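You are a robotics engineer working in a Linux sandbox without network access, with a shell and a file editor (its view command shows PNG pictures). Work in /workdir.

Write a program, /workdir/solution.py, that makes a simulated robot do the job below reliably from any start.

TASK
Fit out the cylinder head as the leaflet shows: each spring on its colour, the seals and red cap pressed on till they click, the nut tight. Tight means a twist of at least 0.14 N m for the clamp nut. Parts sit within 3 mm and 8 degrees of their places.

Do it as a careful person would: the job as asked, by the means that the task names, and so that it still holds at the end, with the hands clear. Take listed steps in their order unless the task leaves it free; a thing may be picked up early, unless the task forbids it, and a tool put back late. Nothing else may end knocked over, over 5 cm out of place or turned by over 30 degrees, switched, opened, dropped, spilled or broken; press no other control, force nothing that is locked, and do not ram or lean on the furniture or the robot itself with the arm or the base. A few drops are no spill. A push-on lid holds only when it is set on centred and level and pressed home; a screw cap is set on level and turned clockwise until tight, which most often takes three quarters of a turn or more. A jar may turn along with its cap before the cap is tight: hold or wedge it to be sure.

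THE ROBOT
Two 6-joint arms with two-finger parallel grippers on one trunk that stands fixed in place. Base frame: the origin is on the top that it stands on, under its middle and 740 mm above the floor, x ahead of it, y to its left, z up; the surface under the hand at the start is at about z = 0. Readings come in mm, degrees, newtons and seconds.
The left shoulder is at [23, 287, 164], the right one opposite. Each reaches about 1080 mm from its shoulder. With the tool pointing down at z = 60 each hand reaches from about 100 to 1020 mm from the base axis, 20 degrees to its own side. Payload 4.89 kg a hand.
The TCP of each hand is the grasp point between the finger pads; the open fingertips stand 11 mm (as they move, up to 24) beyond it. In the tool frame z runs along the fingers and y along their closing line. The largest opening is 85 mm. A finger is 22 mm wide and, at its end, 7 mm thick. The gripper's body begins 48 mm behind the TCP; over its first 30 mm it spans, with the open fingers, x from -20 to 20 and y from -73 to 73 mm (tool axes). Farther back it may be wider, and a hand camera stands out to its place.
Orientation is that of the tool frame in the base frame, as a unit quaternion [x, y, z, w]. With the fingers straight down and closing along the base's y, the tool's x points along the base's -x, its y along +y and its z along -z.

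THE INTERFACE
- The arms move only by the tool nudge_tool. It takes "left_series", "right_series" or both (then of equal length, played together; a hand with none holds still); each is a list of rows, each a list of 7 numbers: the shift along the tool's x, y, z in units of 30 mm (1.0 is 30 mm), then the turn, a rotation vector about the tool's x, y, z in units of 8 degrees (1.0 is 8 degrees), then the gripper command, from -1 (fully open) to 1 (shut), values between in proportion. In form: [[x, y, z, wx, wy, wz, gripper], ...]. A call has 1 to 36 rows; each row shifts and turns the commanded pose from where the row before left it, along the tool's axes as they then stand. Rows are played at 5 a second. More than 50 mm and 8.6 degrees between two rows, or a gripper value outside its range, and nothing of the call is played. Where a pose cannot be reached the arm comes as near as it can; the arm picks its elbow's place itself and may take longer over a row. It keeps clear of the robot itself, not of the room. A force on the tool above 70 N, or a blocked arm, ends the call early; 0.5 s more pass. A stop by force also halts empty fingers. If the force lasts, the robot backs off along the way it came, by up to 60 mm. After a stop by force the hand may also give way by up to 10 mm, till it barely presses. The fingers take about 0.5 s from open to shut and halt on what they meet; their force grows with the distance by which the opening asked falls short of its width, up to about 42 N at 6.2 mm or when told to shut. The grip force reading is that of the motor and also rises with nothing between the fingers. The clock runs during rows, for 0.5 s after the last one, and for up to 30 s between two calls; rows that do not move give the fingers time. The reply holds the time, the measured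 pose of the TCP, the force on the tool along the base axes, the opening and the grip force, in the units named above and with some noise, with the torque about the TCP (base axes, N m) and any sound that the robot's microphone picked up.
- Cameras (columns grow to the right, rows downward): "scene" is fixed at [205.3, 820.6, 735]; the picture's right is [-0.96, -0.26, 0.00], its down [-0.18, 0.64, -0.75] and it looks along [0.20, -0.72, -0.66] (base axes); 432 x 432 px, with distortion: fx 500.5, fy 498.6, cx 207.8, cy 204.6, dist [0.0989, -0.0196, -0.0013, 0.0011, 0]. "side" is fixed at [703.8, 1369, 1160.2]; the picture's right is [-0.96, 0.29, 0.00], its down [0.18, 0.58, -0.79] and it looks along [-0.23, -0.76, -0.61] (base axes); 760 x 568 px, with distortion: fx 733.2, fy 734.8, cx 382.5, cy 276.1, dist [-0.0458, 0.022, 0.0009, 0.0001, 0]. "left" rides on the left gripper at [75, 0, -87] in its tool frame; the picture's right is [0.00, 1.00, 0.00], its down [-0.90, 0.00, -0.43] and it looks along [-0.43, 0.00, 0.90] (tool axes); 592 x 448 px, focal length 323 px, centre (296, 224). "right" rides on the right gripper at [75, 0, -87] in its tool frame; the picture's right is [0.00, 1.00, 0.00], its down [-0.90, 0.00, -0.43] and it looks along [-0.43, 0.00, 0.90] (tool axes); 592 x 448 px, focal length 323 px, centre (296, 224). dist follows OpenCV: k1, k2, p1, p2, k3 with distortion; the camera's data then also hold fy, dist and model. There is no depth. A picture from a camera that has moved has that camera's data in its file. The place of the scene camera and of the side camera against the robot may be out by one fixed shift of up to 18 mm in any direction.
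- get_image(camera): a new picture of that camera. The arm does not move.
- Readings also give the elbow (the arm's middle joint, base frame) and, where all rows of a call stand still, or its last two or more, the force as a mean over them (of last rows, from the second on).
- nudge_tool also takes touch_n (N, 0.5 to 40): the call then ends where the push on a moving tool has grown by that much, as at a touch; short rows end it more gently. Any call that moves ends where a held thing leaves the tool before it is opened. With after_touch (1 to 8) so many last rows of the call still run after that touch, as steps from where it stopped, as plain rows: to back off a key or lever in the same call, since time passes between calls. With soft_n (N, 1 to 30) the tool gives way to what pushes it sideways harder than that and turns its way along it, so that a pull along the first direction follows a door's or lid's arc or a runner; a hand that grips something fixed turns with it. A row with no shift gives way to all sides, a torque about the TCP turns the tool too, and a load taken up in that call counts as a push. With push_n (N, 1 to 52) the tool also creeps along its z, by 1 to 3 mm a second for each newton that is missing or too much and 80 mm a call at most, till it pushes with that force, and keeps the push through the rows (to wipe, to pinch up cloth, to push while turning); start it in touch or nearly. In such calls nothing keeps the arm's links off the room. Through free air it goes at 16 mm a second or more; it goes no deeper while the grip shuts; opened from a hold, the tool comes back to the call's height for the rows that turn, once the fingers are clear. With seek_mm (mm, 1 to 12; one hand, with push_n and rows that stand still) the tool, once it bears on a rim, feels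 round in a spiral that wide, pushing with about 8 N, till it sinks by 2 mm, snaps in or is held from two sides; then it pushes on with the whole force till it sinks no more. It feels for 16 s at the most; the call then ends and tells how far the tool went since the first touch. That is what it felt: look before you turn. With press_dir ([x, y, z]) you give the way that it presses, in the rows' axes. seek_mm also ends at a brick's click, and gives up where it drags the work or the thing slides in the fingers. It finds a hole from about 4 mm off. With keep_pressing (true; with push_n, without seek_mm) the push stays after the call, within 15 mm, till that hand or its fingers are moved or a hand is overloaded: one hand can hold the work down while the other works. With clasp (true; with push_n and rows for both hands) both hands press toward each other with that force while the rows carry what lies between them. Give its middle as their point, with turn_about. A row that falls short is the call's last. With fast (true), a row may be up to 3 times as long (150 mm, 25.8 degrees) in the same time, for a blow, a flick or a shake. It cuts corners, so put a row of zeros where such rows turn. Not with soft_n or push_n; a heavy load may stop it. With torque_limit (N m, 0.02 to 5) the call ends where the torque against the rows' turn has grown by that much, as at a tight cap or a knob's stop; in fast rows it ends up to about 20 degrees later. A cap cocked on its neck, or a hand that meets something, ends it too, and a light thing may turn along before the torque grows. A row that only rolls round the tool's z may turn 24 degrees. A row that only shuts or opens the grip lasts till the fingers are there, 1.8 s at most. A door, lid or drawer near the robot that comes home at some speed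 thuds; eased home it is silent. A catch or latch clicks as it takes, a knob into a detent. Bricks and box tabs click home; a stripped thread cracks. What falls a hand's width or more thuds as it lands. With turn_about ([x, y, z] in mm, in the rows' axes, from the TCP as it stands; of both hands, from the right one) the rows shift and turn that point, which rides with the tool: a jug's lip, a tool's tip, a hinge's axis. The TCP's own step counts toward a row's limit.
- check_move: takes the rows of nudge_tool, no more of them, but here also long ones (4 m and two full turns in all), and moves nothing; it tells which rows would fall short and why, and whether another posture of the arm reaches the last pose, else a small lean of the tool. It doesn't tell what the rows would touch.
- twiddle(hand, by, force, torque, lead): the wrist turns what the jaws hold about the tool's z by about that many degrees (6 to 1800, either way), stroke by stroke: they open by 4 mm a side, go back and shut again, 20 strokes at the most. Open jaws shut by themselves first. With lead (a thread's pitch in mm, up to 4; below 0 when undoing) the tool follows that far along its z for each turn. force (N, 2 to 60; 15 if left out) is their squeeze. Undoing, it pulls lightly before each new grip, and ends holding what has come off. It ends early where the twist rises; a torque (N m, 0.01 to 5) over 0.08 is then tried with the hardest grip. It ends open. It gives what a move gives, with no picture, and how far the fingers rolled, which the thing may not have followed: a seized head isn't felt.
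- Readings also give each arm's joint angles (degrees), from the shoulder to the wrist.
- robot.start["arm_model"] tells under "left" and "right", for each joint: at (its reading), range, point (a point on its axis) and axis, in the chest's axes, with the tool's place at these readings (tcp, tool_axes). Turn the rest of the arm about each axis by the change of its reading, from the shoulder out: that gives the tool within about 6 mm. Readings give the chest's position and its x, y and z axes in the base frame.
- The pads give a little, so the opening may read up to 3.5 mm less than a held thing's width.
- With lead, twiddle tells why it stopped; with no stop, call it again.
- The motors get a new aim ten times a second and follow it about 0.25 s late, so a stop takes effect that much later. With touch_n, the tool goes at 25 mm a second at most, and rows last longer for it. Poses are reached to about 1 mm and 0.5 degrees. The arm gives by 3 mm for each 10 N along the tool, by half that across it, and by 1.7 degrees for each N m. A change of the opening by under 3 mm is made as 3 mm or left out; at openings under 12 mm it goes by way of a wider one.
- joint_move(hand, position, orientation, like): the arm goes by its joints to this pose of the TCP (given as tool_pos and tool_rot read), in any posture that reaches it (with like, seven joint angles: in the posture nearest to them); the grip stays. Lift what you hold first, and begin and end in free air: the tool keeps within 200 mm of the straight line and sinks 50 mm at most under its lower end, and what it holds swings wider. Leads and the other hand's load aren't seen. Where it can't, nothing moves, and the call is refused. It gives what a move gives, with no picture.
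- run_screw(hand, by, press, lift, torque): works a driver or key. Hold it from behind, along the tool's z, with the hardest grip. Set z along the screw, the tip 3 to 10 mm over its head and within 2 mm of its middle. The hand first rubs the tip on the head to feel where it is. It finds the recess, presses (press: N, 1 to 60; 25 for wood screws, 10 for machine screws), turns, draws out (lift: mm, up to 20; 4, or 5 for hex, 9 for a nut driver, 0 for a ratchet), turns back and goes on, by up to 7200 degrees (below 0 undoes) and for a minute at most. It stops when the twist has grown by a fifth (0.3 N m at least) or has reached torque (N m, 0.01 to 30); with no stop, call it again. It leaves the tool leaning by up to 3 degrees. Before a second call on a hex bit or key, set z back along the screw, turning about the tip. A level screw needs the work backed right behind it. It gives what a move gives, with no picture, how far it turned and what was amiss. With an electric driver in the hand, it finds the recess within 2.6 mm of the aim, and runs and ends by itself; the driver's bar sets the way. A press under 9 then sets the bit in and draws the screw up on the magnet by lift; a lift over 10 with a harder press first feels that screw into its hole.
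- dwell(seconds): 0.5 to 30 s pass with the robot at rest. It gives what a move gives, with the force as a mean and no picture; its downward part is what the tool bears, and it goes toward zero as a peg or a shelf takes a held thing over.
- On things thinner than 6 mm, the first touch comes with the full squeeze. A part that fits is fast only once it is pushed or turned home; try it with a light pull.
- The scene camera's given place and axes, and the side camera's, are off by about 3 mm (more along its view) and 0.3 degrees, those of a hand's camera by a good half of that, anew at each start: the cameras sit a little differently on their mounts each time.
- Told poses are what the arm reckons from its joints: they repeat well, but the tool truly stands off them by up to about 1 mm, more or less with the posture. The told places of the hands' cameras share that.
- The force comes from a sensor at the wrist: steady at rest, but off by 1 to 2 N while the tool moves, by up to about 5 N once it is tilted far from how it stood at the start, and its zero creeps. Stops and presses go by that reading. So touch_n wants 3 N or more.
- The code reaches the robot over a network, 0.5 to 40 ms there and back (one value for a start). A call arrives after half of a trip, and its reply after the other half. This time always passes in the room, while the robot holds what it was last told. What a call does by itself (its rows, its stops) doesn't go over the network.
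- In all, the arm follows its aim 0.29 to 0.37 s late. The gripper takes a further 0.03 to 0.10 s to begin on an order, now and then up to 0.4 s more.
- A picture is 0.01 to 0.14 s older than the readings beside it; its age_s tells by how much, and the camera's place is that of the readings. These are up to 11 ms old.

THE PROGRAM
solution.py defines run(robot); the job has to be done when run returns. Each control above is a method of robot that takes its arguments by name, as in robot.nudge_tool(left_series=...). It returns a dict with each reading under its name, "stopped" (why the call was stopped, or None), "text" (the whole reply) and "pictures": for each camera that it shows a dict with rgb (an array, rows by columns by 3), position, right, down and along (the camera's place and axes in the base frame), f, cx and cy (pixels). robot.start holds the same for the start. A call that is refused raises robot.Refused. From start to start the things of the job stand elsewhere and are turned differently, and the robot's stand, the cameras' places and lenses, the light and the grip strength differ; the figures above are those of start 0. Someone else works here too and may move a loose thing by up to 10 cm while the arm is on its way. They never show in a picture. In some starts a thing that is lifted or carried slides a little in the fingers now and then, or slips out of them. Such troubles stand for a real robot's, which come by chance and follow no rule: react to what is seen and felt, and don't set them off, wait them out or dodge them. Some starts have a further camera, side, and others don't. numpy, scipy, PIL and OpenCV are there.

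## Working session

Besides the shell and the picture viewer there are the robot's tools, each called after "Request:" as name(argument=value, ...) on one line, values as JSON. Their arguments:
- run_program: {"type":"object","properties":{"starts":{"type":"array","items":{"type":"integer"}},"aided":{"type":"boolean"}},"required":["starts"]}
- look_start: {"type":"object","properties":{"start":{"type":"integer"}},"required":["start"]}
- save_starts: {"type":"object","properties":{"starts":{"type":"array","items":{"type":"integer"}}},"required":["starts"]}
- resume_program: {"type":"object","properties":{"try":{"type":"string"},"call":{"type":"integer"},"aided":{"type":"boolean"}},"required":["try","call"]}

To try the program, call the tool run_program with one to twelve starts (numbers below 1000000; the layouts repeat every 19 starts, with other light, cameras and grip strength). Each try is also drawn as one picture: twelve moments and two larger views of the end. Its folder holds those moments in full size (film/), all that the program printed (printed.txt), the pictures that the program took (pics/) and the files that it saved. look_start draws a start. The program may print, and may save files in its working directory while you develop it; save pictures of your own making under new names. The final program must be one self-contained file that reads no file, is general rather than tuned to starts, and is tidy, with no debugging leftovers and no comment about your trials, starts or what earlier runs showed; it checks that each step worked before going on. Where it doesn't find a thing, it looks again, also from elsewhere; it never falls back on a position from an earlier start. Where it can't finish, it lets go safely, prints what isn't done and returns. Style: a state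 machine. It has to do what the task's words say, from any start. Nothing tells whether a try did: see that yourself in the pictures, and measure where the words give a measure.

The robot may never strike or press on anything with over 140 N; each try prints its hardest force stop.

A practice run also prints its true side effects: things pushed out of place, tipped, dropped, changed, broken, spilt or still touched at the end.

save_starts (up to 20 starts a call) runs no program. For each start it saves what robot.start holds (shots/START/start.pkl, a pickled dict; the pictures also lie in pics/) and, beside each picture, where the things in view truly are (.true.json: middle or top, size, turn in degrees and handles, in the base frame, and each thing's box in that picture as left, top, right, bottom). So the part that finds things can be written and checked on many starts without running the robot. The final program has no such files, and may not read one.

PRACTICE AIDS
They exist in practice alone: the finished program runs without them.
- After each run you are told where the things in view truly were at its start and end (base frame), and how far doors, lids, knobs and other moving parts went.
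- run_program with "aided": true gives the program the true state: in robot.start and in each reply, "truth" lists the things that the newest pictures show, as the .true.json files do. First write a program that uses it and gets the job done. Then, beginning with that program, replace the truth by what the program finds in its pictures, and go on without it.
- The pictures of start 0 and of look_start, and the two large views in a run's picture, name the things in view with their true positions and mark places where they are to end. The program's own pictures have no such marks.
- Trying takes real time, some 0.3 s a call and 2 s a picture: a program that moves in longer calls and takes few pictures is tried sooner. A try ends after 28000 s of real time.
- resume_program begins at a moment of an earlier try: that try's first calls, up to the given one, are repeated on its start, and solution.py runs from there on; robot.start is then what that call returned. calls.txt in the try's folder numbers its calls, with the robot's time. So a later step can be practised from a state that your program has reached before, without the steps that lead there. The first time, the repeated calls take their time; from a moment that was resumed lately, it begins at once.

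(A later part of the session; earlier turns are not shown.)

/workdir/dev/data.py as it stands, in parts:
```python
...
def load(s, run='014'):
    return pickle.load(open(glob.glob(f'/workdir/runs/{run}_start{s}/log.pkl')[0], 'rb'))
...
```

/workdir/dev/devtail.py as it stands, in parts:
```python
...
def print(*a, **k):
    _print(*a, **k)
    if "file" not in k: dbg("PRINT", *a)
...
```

```bash
cd /workdir && cat src/c_see.py; cat dev/build.py dev/devtail.py dev/odd.py; ls dev runs | head -80
```

```text
# ---------------------------------------------------------------- seeing

# Colours as log(red / green) and log(blue / green), counted from those of the bench mat.
COLOURS = {"mat": (0, 0), "grey": (0.21, 0.09), "yellow": (0.4, -0.7), "blue": (-0.12, 0.5),
           "pale blue": (0, 0.28), "green": (-0.22, -0.2), "red": (1.0, 0.08)}


def log_colours(rgb, blur=0.8):
    logs = np.log(cv2.GaussianBlur(rgb.astype(np.float32), (0, 0), blur) + 8)
    return np.dstack([logs[..., 0] - logs[..., 1], logs[..., 2] - logs[..., 1], logs.mean(2)])


def commonest_colour(pictures):
    """The colour of the mat, which fills most of the pictures of the bench."""
    colours = np.vstack([log_colours(rgb)[:260:4, ::4].reshape(-1, 3) for rgb in pictures])
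    counts, reds, blues = np.histogram2d(colours[:, 0], colours[:, 1], 80, [[-0.8, 0.8]] * 2)
    red, blue = np.unravel_index(cv2.GaussianBlur(counts, (0, 0), 1.5).argmax(), counts.shape)
    near = np.hypot(colours[:, 0] - reds[red], colours[:, 1] - blues[blue]) < 0.08
    return np.median(colours[near], 0)


def sample(image, pixels):
    flat = np.asarray(pixels, np.float32).reshape(-1, pixels.shape[-2], 2)
    values = cv2.remap(image, flat, None, cv2.INTER_LINEAR, borderMode=cv2.BORDER_REPLICATE)
    return values.reshape(pixels.shape[:-1] + image.shape[2:])


def disc(radius):
    return cv2.getStructuringElement(cv2.MORPH_ELLIPSE, (2 * radius + 1,) * 2)


class Camera:
    """What is learnt about a hand's camera: where it sits, and how the mat looks to it."""

    def __init__(self, picture, tcp):
        self.mount = np.r_[(picture["position"] - tcp) @ View.told_axes(picture), 0, 0, 0]
        self.mat = None


class View:
    """One picture of a hand's camera; fingers holds points on the two fingers."""

    def __init__(self, picture, tcp, camera, fingers):
        self.rgb = picture["rgb"].astype(np.float32)
        self.size = np.array(self.rgb.shape[1::-1])
        self.focal, self.middle = picture["f"], np.array([picture["cx"], picture["cy"]]) - 0.5
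        self.told, self.tcp, self.camera, self.fingers = self.told_axes(picture), tcp, camera, fingers

    @staticmethod
    def told_axes(picture):
        columns = np.array([picture["right"], picture["down"], picture["along"]]).T
        return Rotation.from_matrix(columns).as_matrix()

    @property
    def eye(self):
        return self.tcp + self.told @ self.camera.mount[:3]

    @property
    def axes(self):
        return self.told @ Rotation.from_rotvec(self.camera.mount[3:], degrees=True).as_matrix()

    def pixel(self, points):
        local = (points - self.eye) @ self.axes
        return local[..., :2] / np.maximum(local[..., 2:], 1) * self.focal + self.middle

    def ground(self, pixels, z):
        """Where the rays through these pixels meet the level z."""
        flat = (np.asarray(pixels) - self.middle) / self.focal
        rays = np.concatenate([flat, np.ones_like(flat[..., :1])], -1) @ self.axes.T
        eye = self.eye
        return eye[:2] + rays[..., :2] * ((eye[2] - z) / np.maximum(-rays[..., 2], 0.05))[..., None]

    def holds(self, pixels, margin=2):
        return ((pixels >= margin) & (pixels <= self.size - 1 - margin)).all(-1)

    @cached_property
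    def colours(self):
        return log_colours(self.rgb) - self.camera.mat.astype(np.float32)

    @cached_property
    def greyness(self):
        grey = np.array(COLOURS["grey"], np.float32)
        return self.colours[..., :2] @ grey / (grey @ grey)

    @cached_property
    def masks(self):
        centres = np.array(list(COLOURS.values()), np.float32)
        nearest = ((self.colours[..., None, :2] - centres) ** 2).sum(-1).argmin(-1)
        masks = {name: nearest == index for index, name in enumerate(COLOURS)}
        plain = (masks["mat"] | masks["grey"])
        masks["mat"] = plain & (self.greyness < 0.7) & (self.colours[..., 2] > -0.9)
        masks["grey"] = plain & ~masks["mat"]
        masks = {name: mask.astype(np.uint8) for name, mask in masks.items()}
        for finger in self.fingers:
            cv2.fillConvexPoly(masks["mat"], cv2.convexHull(self.pixel(finger).astype(np.int32)), 0)
        return masks


def trace_rims(view, rims, place, span):
    """For spokes across each rim, the pixel where the colour leaves that of the face."""
    spokes = unit(np.arange(0, 360, 10))
    steps = np.linspace(-span - 0.5, span + 0.5, 41)
    owners, pixels = [], []
    for index, rim in enumerate(rims):
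        def ring(radii):
            xy = placed(rim[:2], place) + spokes[:, None] * np.reshape(radii, (-1, 1))
            return view.pixel(on_level(xy, rim.z))

        lines = ring(rim.radius + rim.side * steps)
        face = np.median(sample(view.rgb, ring(rim.radius - rim.side * 1.6))[:, 0], 0)
        contrast = np.linalg.norm(sample(view.rgb, lines) - face, axis=-1)
        blur = 0.45 / np.linalg.norm(lines[:, 1] - lines[:, 0], axis=-1).mean()
        slope = gaussian_filter1d(contrast, blur, order=1, mode="nearest")
        slope = np.maximum(slope, 0) / np.sqrt(contrast + 30)
        best = slope.argmax(1)
        for spoke in np.flatnonzero((best > 1) & (best < len(steps) - 2)):
            at = best[spoke]
            before, after = contrast[spoke, :at].min(), contrast[spoke, at:].max()
            if after - before > 10 and before < 0.6 * after and view.holds(lines[spoke]).all():
                owners.append(index)
                pixels.append(lines[spoke, at])
    return np.array(owners, int), np.reshape(pixels, (-1, 2))


def fit_rims(views, rims, guesses, spans, calibrate=False):
    """Refines a thing's place on its rims, from one guess for each view.

    Gives the place and the share of the rims seen there. With calibrate, the camera's mount is
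    fitted too.
    """
    table, camera = np.array(rims, float), views[0].camera
    place, first_mount = guesses[0], camera.mount
    state = np.r_[place, 0.0, first_mount if calibrate else []]
    for span in spans:
        traces = [trace_rims(view, rims, guess, span) for view, guess in zip(views, guesses)]
        if sum(len(owners) for owners, _ in traces) < 10:
            return state[:3], 0.0

        def misses(trial):
            if calibrate:
                camera.mount = trial[4:]
            centres, radii = placed(table[:, :2], trial), table[:, 3] + trial[3] * table[:, 4]
            return np.concatenate([
                np.linalg.norm(view.ground(pixels, table[owners, 2]) - centres[owners], axis=1)
                - radii[owners] for view, (owners, pixels) in zip(views, traces)])

        def with_priors(trial):
            drift = (trial[4:] - first_mount) * np.repeat([0.3, 5.0], 3) if calibrate else []
            bounded = span / 4 * np.arctan(misses(trial) * 4 / span)
            return np.r_[bounded, 0.01 * (trial[2] - place[2]), 0.5 * trial[3], drift]

        state = least_squares(with_priors, state).x
        seen = np.sum(np.abs(misses(state)) < 0.5)
        guesses = [state[:3]] * len(views)
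    return state[:3], seen / (36 * len(rims) * len(views))


def find_head(view):
    """The head's rough place in a picture, by its coloured rings and its bolt holes."""
    step = 2.0
    xs, ys = (np.arange(-330, 331, step) + middle for middle in view.ground(view.middle, DECK_Z))
    grid = np.stack(np.meshgrid(xs, ys), -1)

    def plan(image, z):
        pixels = view.pixel(on_level(grid, z))
        return sample(image.astype(np.float32), pixels) * view.holds(pixels)

    def mean_between(image, inner, outer):
        radii = np.hypot(*np.mgrid[-14:15, -14:15]) * step
        kernel = ((radii >= inner) & (radii <= outer)).astype(np.float32)
        return cv2.filter2D(image, -1, kernel / kernel.sum())

    metal = view.masks["grey"] & (view.colours[..., 2] > -0.25)
    deck, rim = plan(metal, DECK_Z), plan(metal, BOLT_HOLES[0].z)
    around = mean_between(deck, 23, 27)
    blue = mean_between(plan(view.masks["blue"] | view.masks["pale blue"], DECK_Z), 17, 20.5)
    yellow = mean_between(plan(view.masks["yellow"], DECK_Z), 17, 20.5)
    hole = mean_between(rim, 8, 11) * mean_between(1 - rim, 0, 4.5)
    marks = ([(blue * around, xy) for xy in BLUE_VALVES] + [(hole, at[:2]) for at in BOLT_HOLES]
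             + [(yellow * around, xy) for xy in YELLOW_VALVES])
    best = (0.0, np.r_[grid[0, 0], 0])
    for yaw in np.arange(-180, 180, 2.5):
        score = sum(np.roll(image, -np.round(turned(xy, yaw)[::-1] / step).astype(int), (0, 1))
                    for image, xy in marks) / len(marks)
        if score.max() > best[0]:
            best = (score.max(), np.r_[grid.reshape(-1, 2)[score.argmax()], yaw])
    return best


def outline(view, part, corner, shape):
    """The mask that a part covers in a window of the picture."""
    mask = np.zeros(shape, np.uint8)
    for pixels in view.pixel(part.points(drum_circles(part.kind))):
        hull = cv2.convexHull(np.round((pixels - corner) * 16).astype(np.int32))
        cv2.fillConvexPoly(mask, hull, 1, shift=4)
    return mask


def match_blob(view, kind, tilt, blob, corner):
    """Places a part so that it covers the blob; its quality tells how well it does."""
    def spread_of(mask):
        return view.ground(np.argwhere(mask)[:, ::-1] + corner, middle_z)

    middle_z = Part(kind, np.zeros(3), tilt).middle[2]
    spread = spread_of(blob)
    part = Part(kind, np.r_[spread.mean(0), bearing(np.linalg.eigh(np.cov(spread.T))[1][:, 1])], tilt)
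    mask = outline(view, part, corner, blob.shape)
    if mask.any():
        part = part._replace(place=part.place + np.r_[spread.mean(0) - spread_of(mask).mean(0), 0])
        mask = outline(view, part, corner, blob.shape)
    return part._replace(quality=(mask & blob).sum() / (mask | blob).sum())


def blobs(view):
    """Each patch of one colour on the mat: colour, mask, its window, brightness, share of mat around it."""
    masks = view.masks
    grey = masks["grey"] & ~cv2.dilate(masks["red"] | masks["yellow"], disc(3))
    solid_grey = grey & ((view.greyness > 0.85) | (view.colours[..., 2] < -0.9))
    layers = [("green", cv2.morphologyEx(masks["green"], cv2.MORPH_CLOSE, disc(2))),
              ("yellow", masks["yellow"]), ("red", masks["red"]),
              ("blue", masks["blue"] | masks["pale blue"]),
              ("grey", cv2.morphologyEx(grey, cv2.MORPH_OPEN, disc(1))),
              ("grey", cv2.morphologyEx(solid_grey, cv2.MORPH_CLOSE, disc(1)))]
    for colour, layer in layers:
        contours, nesting = cv2.findContours(layer, cv2.RETR_CCOMP, cv2.CHAIN_APPROX_NONE)
        for contour, links in zip(contours, nesting[0] if contours else []):
            points = contour[:, 0]
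            if links[3] >= 0 or not 40 < cv2.contourArea(contour) < 15000:
                continue
            if not view.holds(points).all():
                continue
            corner = np.maximum(points.min(0) - 15, 0)
            window = tuple(slice(low, high + 16) for low, high in zip(corner, points.max(0)))[::-1]
            blob = np.zeros_like(layer[window])
            cv2.fillPoly(blob, [(points if colour == "grey" else cv2.convexHull(points)) - corner], 1)
            fringe = cv2.dilate(blob, disc(6)) > cv2.dilate(blob, disc(3))
            clear = masks["mat"][window][fringe].mean()
            if clear < 0.2:
                continue
            _, blueness, light = view.colours[window][blob > 0].T
            pale = colour == "blue" and np.percentile(blueness, 65) < 0.42
            yield "pale blue" if pale else colour, blob, corner, np.percentile(light, [4, 65]).tolist(), clear


def render(part, eye, targets, floor):
    """The colours, in multiples of the mat's, of the rays from the eye to the targets; NaN off the part."""
    rays = (targets - eye) @ part.axes
    rays /= np.linalg.norm(rays, axis=-1, keepdims=True)
    nearest, colours = np.full(rays.shape[:-1], np.inf), np.full(rays.shape, np.nan)
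    across = (rays[..., :2] ** 2).sum(-1) + 1e-9
    for drum in part.kind.drums:
        start = (eye - part.foot) @ part.axes - (drum.x, 0, 0)
        middle = -rays[..., :2] @ start[:2] / across
        squared = middle ** 2 - (start[:2] @ start[:2] - drum.radius ** 2) / across
        half = np.sqrt(np.maximum(squared, 0))
        ends = [(z - start[2]) / (rays[..., 2] + 1e-9) for z in (drum.low, drum.high)]
        entry = np.maximum(middle - half, np.minimum(*ends))
        hit = entry < np.minimum(np.minimum(middle + half, np.maximum(*ends)), nearest)
        ray, on_side = rays[hit], (entry == middle - half)[hit]
        spoke = (start + entry[hit, None] * ray)[:, :2]
        outward = spoke / drum.radius
        if drum.flats:
            outward = unit(60 * np.round(np.degrees(np.arctan2(spoke[:, 1], spoke[:, 0])) / 60))
        normal = np.where(on_side[:, None], on_level(outward, 0.0), -np.sign(ray) * UP)
        if drum.paint is STEEL:
            mirrored = ray - 2 * (ray * normal).sum(1, keepdims=True) * normal
            shine = np.clip(2 * mirrored @ part.axes[2] - 0.4, 0, 1)[:, None]
            colour = shine * drum.paint + (1 - shine) * 0.65 * floor
        else:
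            colour = np.outer(0.5 + 0.5 * np.maximum(normal @ part.axes[2], -0.2), drum.paint)
        colour[np.hypot(*spoke.T) < drum.bore] *= 0.25
        nearest[hit], colours[hit] = entry[hit], colour
    return colours


def match_part(view, part, span):
    """Moves a part by up to span to where it looks most like the picture; its quality tells how much."""
    cell = (np.abs(drum_circles(part.kind) - UP * part.kind.height / 2).max() * 1.2 + 7) / 36
    margin = int(span / cell) + 1
    offsets = cell * np.arange(-36 - margin, 37 + margin)
    grid = part.middle + on_level(np.stack(np.meshgrid(offsets, offsets), -1), 0.0)
    floor = np.array(DECK if part.level == DECK_Z else (1, 1, 1))
    drawn = render(part, view.eye, grid[margin:-margin, margin:-margin], floor)
    shadow = cv2.GaussianBlur(np.isfinite(drawn).astype(np.float32), (0, 0), 3 / cell)
    drawn = np.where(np.isfinite(drawn), drawn, floor * (1 - 0.5 * shadow))
    drawn = log_colours(100 * drawn, 1.2 * np.linalg.norm(view.eye - part.middle) / view.focal / cell)
    seen, near = sample(view.colours, view.pixel(grid)), (shadow[..., 0] > 0.04).astype(np.uint8)
    weights = np.float32([1.5, 1.5, 1])
    details = [image[..., 2] - cv2.GaussianBlur(image[..., 2], (0, 0), 2.5) for image in (seen, drawn)]
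    scores = (cv2.matchTemplate(seen * weights, drawn * weights, cv2.TM_CCOEFF_NORMED, mask=near)
              + cv2.matchTemplate(*details, cv2.TM_CCOEFF_NORMED, mask=near)) / 2
    scores = cv2.resize(np.nan_to_num(scores, posinf=0), None, fx=5, fy=5, interpolation=cv2.INTER_CUBIC)
    _, quality, _, peak = cv2.minMaxLoc(scores)
    shift = cell * ((np.array(peak) - 2) / 5 - margin)
    return part._replace(place=part.place + np.r_[shift, 0], quality=quality)


def recognise(view, guess, span):
    """Finds how a part rests near the guess: the tilt and place in which it looks most like the picture."""
    def best_turn(part, turns, span):
        return max((match_part(view, part._replace(place=part.place + (0, 0, turn)), span) for turn in turns),
                   key=lambda fit: fit.quality + 0.007 * guess.lying * unit(fit.place[2] - guess.place[2])[0])

    def fit(part):
        if part.lying or part.kind is CLAMP:
            part = best_turn(part, range(0, 360, 15), span)
            for step in (6, 3, 1.5):
                part = best_turn(part, (-step, 0, step), 2)
            return part
        return match_part(view, match_part(view, part, span), 2)

    return max((fit(guess._replace(tilt=tilt)) for tilt in guess.kind.rests), key=lambda part: part.quality)


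def spot_parts(view, missing=None):
    """The parts on the mat in a picture, roughly placed. Each doubtful patch is tried for a missing kind."""
    parts = []
    for colour, blob, corner, (dark, light), clear in blobs(view):
        kinds = [kind for kind in KINDS if kind.colour == colour]
        if colour == "grey":
            kinds = [CLAMP] + [RETAINER, INJECTOR] * (light < 0.1) + [NUT] * (light > -0.15 and light - dark > 0.35)
        best = max((match_blob(view, kind, tilt, blob, corner) for kind in kinds for tilt in kind.rests[:2]),
                   key=lambda part: part.quality - 0.1 * part.lying)
        if clear > 0.55 and best.quality > (0.45 if best.kind is NUT else 0.6):
            parts.append(best)
        elif missing and missing.colour == colour:
            rough = match_blob(view, missing, missing.rests[0], blob, corner)
            if rough.quality > 0.15:
                found = recognise(view, rough, 10 + missing.height / 5)
                parts += [found._replace(quality=found.quality - 0.2)] * (found.quality > 0.55)
    parts.sort(key=lambda part: -part.quality)
    return [part for index, part in enumerate(parts)
            if all(distance(part.place, other.place) > 12 for other in parts[:index])]


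def measure_part(view, guess):
    """An upright part placed exactly by the rims of its top, or None if they are not seen near the guess."""
    kind = guess.kind
    rims = [rim._replace(z=rim.z + guess.level) for rim in kind.top_rims]
    flips = (0, 180) if kind is CLAMP else (0,)
    for shift in [(0, 0), (3, 0), (-3, 0), (0, 3), (0, -3)]:
        starts = [guess.place + (*shift, flip) for flip in flips]
        place, share = max((fit_rims([view], rims, [start], (2.5, 1.5, 1)) for start in starts),
                           key=lambda fit: fit[1])
        if share > (0.7 if kind is CLAMP else 0.55):
            if kind is not CLAMP:
                place[2] = flats_angle(view, place, rims[0].z) if kind is NUT else guess.place[2]
            return Part(kind, place, level=guess.level)
    return None


def flats_angle(view, place, z):
    """The direction of a corner of the nut, which is also that of a pair of flats."""
    angles = np.arange(0, 360, 5)
    face, edge = (sample(view.rgb, view.pixel(on_level(place[:2] + radius * unit(angles), z)))
                  for radius in (7, 9.2))
    contrast = np.linalg.norm(edge - np.median(face, 0), axis=1)
    return bearing(-contrast @ unit(6 * angles)) / 6
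import sys,glob,re
s=''.join(open(f).read() for f in sorted(glob.glob('/workdir/src/*.py')))
if len(sys.argv)>1 and sys.argv[1]=='final':
    s=''.join(l for l in s.splitlines(True) if not l.strip().startswith('dbg('))
else:
    s+=open('/workdir/dev/devtail.py').read()
    if len(sys.argv)>1: s+=open(sys.argv[1]).read()
compile(s,'s','exec'); open('/workdir/solution.py','w').write(s)


import pickle, traceback
np.set_printoptions(precision=2, suppress=True, linewidth=250)
LOG = []
_out = open("dbg.txt", "w")
def dbg(*a):
    print(len(CALLS), *[round(float(x), 2) if isinstance(x, (float, np.floating)) else x for x in a], file=_out, flush=True)
CALLS = []
class Rec:
    def __init__(s, robot): s.r, s.start, s.Refused = robot, robot.start, robot.Refused
    def __getattr__(s, n):
        def f(**k):
            r = getattr(s.r, n)(**k); CALLS.append(n)
            if r.get("stopped") and "as much as was asked" not in r["stopped"]: dbg("   stopped:", n, r["stopped"][:200], r["left_tool_pos"], r["right_tool_pos"])
            if r.get("heard"): dbg("   heard:", r["heard"])
            if n == "get_image": s.truth = r.get("truth")
            return r
        return f
_look = Hand.look
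def look(self):
    v = _look(self)
    LOG.append(dict(n=len(CALLS), side=self.side, told=v.told, tcp=v.tcp, R=self.frame, w=float(self.read("opening")), fingers=v.fingers, cam=self.camera.__dict__, truth=self.robot.truth))
    return v
Hand.look = look
_print = print
def print(*a, **k):
    _print(*a, **k)
    if "file" not in k: dbg("PRINT", *a)
def run(robot):
    try:
        Job(Rec(robot)).run()
    finally:
        pickle.dump(LOG, open("log.pkl", "wb"))
import sys,glob,re
run=sys.argv[1]
for d in sorted(glob.glob(f'/workdir/runs/{run}_start*'),key=lambda d:int(d.split('start')[1])):
    out=[]; st=''
    for l in open(d+'/dbg.txt'):
        l=l.rstrip(); n=l.split()[0] if l else ''
        if ' state ' in l: st=' '.join(l.split()[2:]); continue
        odd=any(k in l for k in('PRINT','SKIP','thud','crack','limit','blocked','ODD'))
        if 'left the tool' in l: odd=True; l=re.sub(r'nudge_tool stopped|; the commanded.*one','',l)
        m=re.search(r'in hand \[\s*(\S+)\s+(\S+?)\s*\] (\S+) (\S+) (\S+)',l)
        if m and (abs(float(m[1]))>1.5 or abs(float(m[2]))>1.2 or float(m[4])<0.3 or abs(float(m[3]))>1.5): odd=True
        m=re.search(r' top (True|False) \[\s*(\S+)\s+(\S+)\s+(\S+?)\s*\]',l)
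        if m and (m[1]=='False' or abs(float(m[4])-0.3)>1.6): odd=True
        if 'top pressed False' in l: odd=True
        if 'PRINT Setback' in l and 'left the tool' in l: odd=False
        if odd: out.append(f'  {l[:130]} <{st}>')
    print(d.split('/')[-1]); print('\n'.join(out[:int(sys.argv[2]) if len(sys.argv)>2 else 14]))
dev:
ba.py
ba2.py
base.py
build.py
cal.py
cam.py
collect_run.py
data.py
det.py
devtail.py
drop.py
e0.npy
e_left_a.npy
e_left_b.npy
e_right_a.npy
e_right_b.npy
fine.py
lay.py
lib.py
logs.py
m1.py
m2.py
m3.py
m4.py
maptest.py
mont.py
mounts014.pkl
odd.py
reach.py
reach_lib.py
rec.py
rec2.py
rests.py
scenes.png
skip.py
src_v1
src_v2
t1.py
turn.py
v.png
v2.png

runs:
002_start1
003_start0
004_start0
005_start0
006_start0
007_start0
008_start0
009_start0
010_start0
011_start0
012_start0
013_start0
014_start1
014_start10
014_start2
014_start3
014_start4
014_start5
014_start6
014_start7
014_start8
014_start9
015_start0
016_start0
017_start0
017_start1
018_start0
018_start2
018_start3
019_start10
019_start11
019_start12
019_start13
019_start4
019_start5
019_start6
```

```bash
cd /workdir && grep -n "" runs/025_start18/dbg.txt | grep -n -i -B8 -A25 "blocked" | cut -c1-260 | head -90; cat runs/025_start18/printed.txt | tail -20 | cut -c1-300
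```

```text
144-144:499 state insert yellow spring
145-145:507 felt [ 0.72 -0.25  0.  ] [-0.2  0.3  1.2]
146-146:509 state fasten yellow spring
147-147:509 state check_seat yellow spring
148-148:513 top True [ 0.47 -0.85  0.04] 20.8
149-149:514 state choose yellow spring
150-150:514 state inspect yellow spring
151-151:515 plan [-60.85 139.96 144.04] 0 Grasp(at=array([-60.85, 139.96,  45.53, 279.04,   0.  ]), width=31, opening=45.0, swing=None)
152:152:516    stopped: nudge_tool stopped in row 7 (left hand): the arm was blocked (arm near the robot's body); the commanded pose is now the measured one [68.9, 12.6, 169.3] [430.6, -520.2, 339.7]
153:153:516 PRINT Setback: stopped in row 7 (left hand): the arm was blocked (arm near the robot's body)
154-154:516 state recover yellow spring
155-155:518 state choose yellow spring
156-156:518 state inspect yellow spring
157-157:526 plan [-60.85 139.96 144.04] 0 Grasp(at=array([-60.85, 139.96,  45.53, 219.04,   0.  ]), width=31, opening=45.0, swing=None)
158-158:527 PRINT Setback: the left arm fell short of its goal
159-159:527 state recover yellow spring
160-160:529 state choose yellow spring
161-161:529 state inspect yellow spring
162-162:544 plan [-60.85 139.96 144.04] 0 Grasp(at=array([-60.85, 139.96,  45.53, 384.04,   0.  ]), width=31, opening=45.0, swing=None)
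163-163:545 PRINT Setback: the left arm fell short of its goal
164-164:545 state recover yellow spring
165-165:547 state choose yellow spring
166-166:547 state inspect yellow spring
167-167:562 plan [-60.85 139.96 144.04] 0 Grasp(at=array([-60.85, 139.96,  45.53, 384.04,   0.  ]), width=31, opening=45.0, swing=None)
168-168:563 PRINT Setback: the left arm fell short of its goal
169-169:563 state recover yellow spring
170-170:565 state choose yellow spring
171-171:565 state inspect yellow spring
172-172:582 plan [-60.85 139.96 144.04] 0 Grasp(at=array([-60.85, 139.96,  45.53, 399.04,   0.  ]), width=31, opening=45.0, swing=None)
173-173:583 PRINT Setback: the left arm fell short of its goal
174-174:583 state recover yellow spring
175-175:585 state choose yellow spring
176-176:585 state inspect yellow spring
177-177:602 plan [-60.85 139.96 144.04] 0 Grasp(at=array([-60.85, 139.96,  45.53, 399.04,   0.  ]), width=31, opening=45.0, swing=None)
178-178:603 PRINT Setback: the left arm fell short of its goal
Setback: the left arm fell short of its goal
Setback: the left arm fell short of its goal
Setback: the left arm fell short of its goal
Setback: the left arm fell short of its goal
Setback: the left arm fell short of its goal
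Setback: the left arm fell short of its goal
Setback: the left arm fell short of its goal
Setback: the left arm fell short of its goal
Setback: the left arm fell short of its goal
Setback: the left arm fell short of its goal
Setback: the left arm fell short of its goal
Not done: yellow spring
Not done: retainer
Not done: retainer
Not done: retainer
Not done: retainer
Not done: injector
Not done: clamp
Not done: nut
Not done: cap
```

```bash
cd /workdir && python - <<'E'
import pickle,json,glob
import numpy as np
for s in range(19):
    d=pickle.load(open(f'shots/{s}/start.pkl','rb'))
    things={}
    for f in glob.glob(f'shots/{s}/pics/*.true.json'):
        t=json.load(open(f))
        if s==0 and not things: print(str(t)[:600])
        for x in (t if isinstance(t,list) else t.get('things',[])):
            things[x.get('name')]=x
    pts=[]
    for n,x in things.items():
        p=x.get('middle') or x.get('top')
        pts.append((n,p))
    near=[(n,[round(v) for v in p]) for n,p in pts if p and p[0]<130]
    print(s, d['arm_model']['left']['point'][0], near)
E
```

```text
{'time_s': 0.0, 'things': [{'name': 'inlet spring', 'centre': [229.0, -37.0, 22.0], 'size': [31.0, 31.0, 44.0], 'yaw': -68.0, 'tilt': 0, 'foot_top_z': [0.0, 44.0], 'box': [392, 269, 403, 289]}, {'name': 'valve retainer', 'centre': [476.0, 170.0, 6.0], 'size': [32.0, 32.0, 11.0], 'yaw': -164.0, 'tilt': 0, 'foot_top_z': [0.0, 11.0], 'box': [316, 351, 330, 362]}, {'name': 'inlet spring', 'centre': [445.0, 452.0, 22.0], 'size': [31.0, 31.0, 44.0], 'yaw': -93.0, 'tilt': 0, 'foot_top_z': [0.0, 44.0], 'box': [363, 428, 379, 455]}, {'name': 'valve retainer', 'centre': [199.0, 127.0, 6.0], 'size': [32.
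0 [60.0, 420.0, 0.0] []
1 [60.0, 420.0, 0.0] []
2 [60.0, 420.0, 0.0] []
3 [60.0, 420.0, 0.0] []
4 [60.0, 420.0, 0.0] []
5 [60.0, 420.0, 0.0] []
6 [60.0, 420.0, 0.0] []
7 [60.0, 420.0, 0.0] []
8 [60.0, 420.0, 0.0] []
9 [60.0, 420.0, 0.0] []
10 [60.0, 420.0, 0.0] []
11 [60.0, 420.0, 0.0] []
12 [60.0, 420.0, 0.0] []
13 [60.0, 420.0, 0.0] []
14 [60.0, 420.0, 0.0] []
15 [60.0, 420.0, 0.0] []
16 [60.0, 420.0, 0.0] []
17 [60.0, 420.0, 0.0] []
18 [60.0, 420.0, 0.0] []
```

```bash
cd /workdir && python - <<'E'
import pickle,json,glob
import numpy as np
import cv2
img=np.full((1100,1500,3),255,np.uint8)
def px(x,y): return (int(750-y), int(850-x))
allp=[]
for s in range(19):
    things={}
    for f in glob.glob(f'shots/{s}/pics/*.true.json'):
        t=json.load(open(f))
        for x in t['things']:
            p=x.get('centre') or x.get('top')
            if p: things[(x['name'],round(p[0]),round(p[1]))]=x
    near=[k for k in things if k[1]<130]
    hd=[k for k in things if 'head' in k[0]]
    print(s,len(things),hd,near)
    for k in things:
        c=(0,0,255) if 'head' in k[0] else (0,0,0) if any(w in k[0] for w in('spring','retainer','seal','nut','cap','clamp','injector')) else (0,200,0)
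        cv2.circle(img,px(k[1],k[2]),4,c,-1)
for y in(-420,0,420): cv2.circle(img,px(60 if y else 0,y),60,(255,0,0),2)
cv2.imwrite('dev/v.png',cv2.resize(img,None,fx=0.7,fy=0.7,interpolation=cv2.INTER_AREA))
E
```

```text
0 16 [] []
1 16 [] [('inlet spring', 68, -87), ('exhaust spring', 101, 177)]
2 16 [] [('injector cap', 110, -168)]
3 16 [] []
4 16 [] []
5 16 [] [('stem seal', 110, -287)]
6 16 [] []
7 16 [] []
8 16 [] []
9 16 [] []
10 16 [] [('exhaust spring', 126, -48)]
11 16 [] []
12 16 [] []
13 16 [] [('valve retainer', 66, 115), ('inlet spring', 117, -26), ('stem seal', 69, -120), ('stem seal', 121, -108)]
14 16 [] [('valve retainer', 92, 79)]
15 16 [] [('inlet spring', 120, 237)]
16 16 [] []
17 16 [] [('exhaust spring', 72, 292), ('clamp nut', 88, -39)]
18 15 [] [('valve retainer', 58, 142), ('injector cap', 129, -219)]
```

View /workdir/dev/v.png

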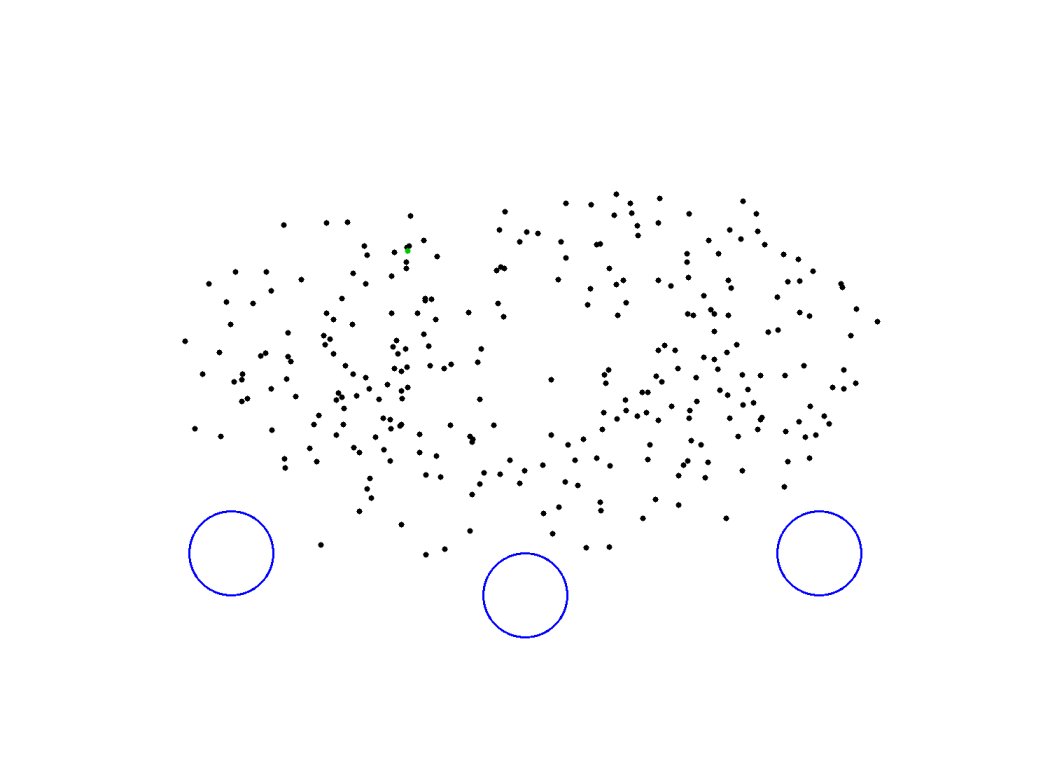

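```bash
cd /workdir && python - <<'E'
import pickle,json,glob
import numpy as np
L=pickle.load(open('runs/025_start18/log.pkl','rb'))
seen={}
for i,e in enumerate(L):
    t=e['truth']
    if t is None: continue
    th=t if isinstance(t,list) else t.get('things',t)
    for x in th:
        if 'exhaust' in x['name']:
            seen.setdefault(tuple(x['centre']),[]).append((i,e['n']))
for k,v in seen.items(): print(k,v)
E
grep -n "yellow" runs/025_start18/dbg.txt | head -20; ls runs/025_start18 runs/025_start18/pics | head -40
```

```text
(229.0, 270.0, 22.0) [(0, 8), (1, 10), (2, 12), (3, 14), (4, 18), (5, 20), (6, 22), (7, 24), (8, 26), (9, 28), (10, 31), (11, 33), (12, 36), (13, 38), (14, 43), (15, 45), (16, 47), (17, 49), (18, 52), (19, 54), (20, 57), (21, 75), (22, 105), (23, 131), (24, 146), (25, 161), (26, 175), (27, 257), (28, 337), (29, 353), (30, 386), (31, 401), (32, 421), (33, 431), (34, 454)]
(-59.0, 140.0, 22.0) [(9, 28), (10, 31), (11, 33), (12, 36), (14, 43), (15, 45), (18, 52), (19, 54), (30, 386)]
(360.0, 439.0, 22.0) [(35, 480)]
(202.0, -36.0, 187.0) [(36, 499)]
125:451 state choose yellow spring
126:451 state inspect yellow spring
130:455 state pick yellow spring
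132:470 state put_down yellow spring
135:477 state choose yellow spring
136:477 state inspect yellow spring
140:481 state pick yellow spring
142:496 state carry yellow spring
144:499 state insert yellow spring
146:509 state fasten yellow spring
147:509 state check_seat yellow spring
149:514 state choose yellow spring
150:514 state inspect yellow spring
154:516 state recover yellow spring
155:518 state choose yellow spring
156:518 state inspect yellow spring
159:527 state recover yellow spring
160:529 state choose yellow spring
161:529 state inspect yellow spring
164:545 state recover yellow spring
runs/025_start18:
calls.txt
dbg.txt
film
film.png
log.pkl
pics
printed.txt
solution.py

runs/025_start18/pics:
000_left.json
000_left.png
000_right.json
000_right.png
000_scene.json
000_scene.png
000_side.json
000_side.png
010_right.json
010_right.png
012_right.json
012_right.png
014_right.json
014_right.png
017_right.json
017_right.png
022_left.json
022_left.png
024_left.json
024_left.png
026_left.json
026_left.png
029_left.json
029_left.png
031_left.json
031_left.png
034_left.json
034_left.png
038_left.json
```

```bash
cd /workdir && python - <<'E'
import cv2,json,numpy as np
ims=[]
for s,cam in((18,'scene'),(18,'side'),(13,'scene'),(0,'side')):
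    f=f'shots/{s}/pics/000_{cam}'
    im=cv2.imread(f+'.png')
    if im is None: continue
    j=json.load(open(f+'.json'))
    R=np.array([j['right'],j['down'],j['along']]); P=np.array(j['position'])
    K=np.array([[j.get('f',j.get('fx')),0,j['cx']],[0,j.get('fy',j.get('f')),j['cy']],[0,0,1]]);D=np.array(j.get('dist',[0]*5),float)
    sc=650/im.shape[0]
    im=cv2.resize(im,None,fx=sc,fy=sc,interpolation=cv2.INTER_CUBIC)
    def pr(p):
        q=cv2.projectPoints((R@(np.array(p,float)-P))[None],np.zeros(3),np.zeros(3),K,D)[0][0,0]
        return tuple(int(v*sc) for v in q)
    for z in range(0,900,100): cv2.circle(im,pr((0,0,z)),3,(0,0,255),-1)
    for x in (-100,100): cv2.circle(im,pr((x,0,0)),3,(0,255,0),-1)
    ims.append(im)
print([i.shape for i in ims])
W=max(sum(i.shape[1] for i in ims[:2]),sum(i.shape[1] for i in ims[2:]))
rows=[np.hstack(r+[np.zeros((650,W-sum(i.shape[1] for i in r),3),np.uint8)]) for r in (ims[:2],ims[2:]) if r]
cv2.imwrite('dev/v.png',np.vstack(rows))
E
```

```text
[(650, 650, 3), (650, 870, 3), (650, 650, 3), (650, 870, 3)]
```

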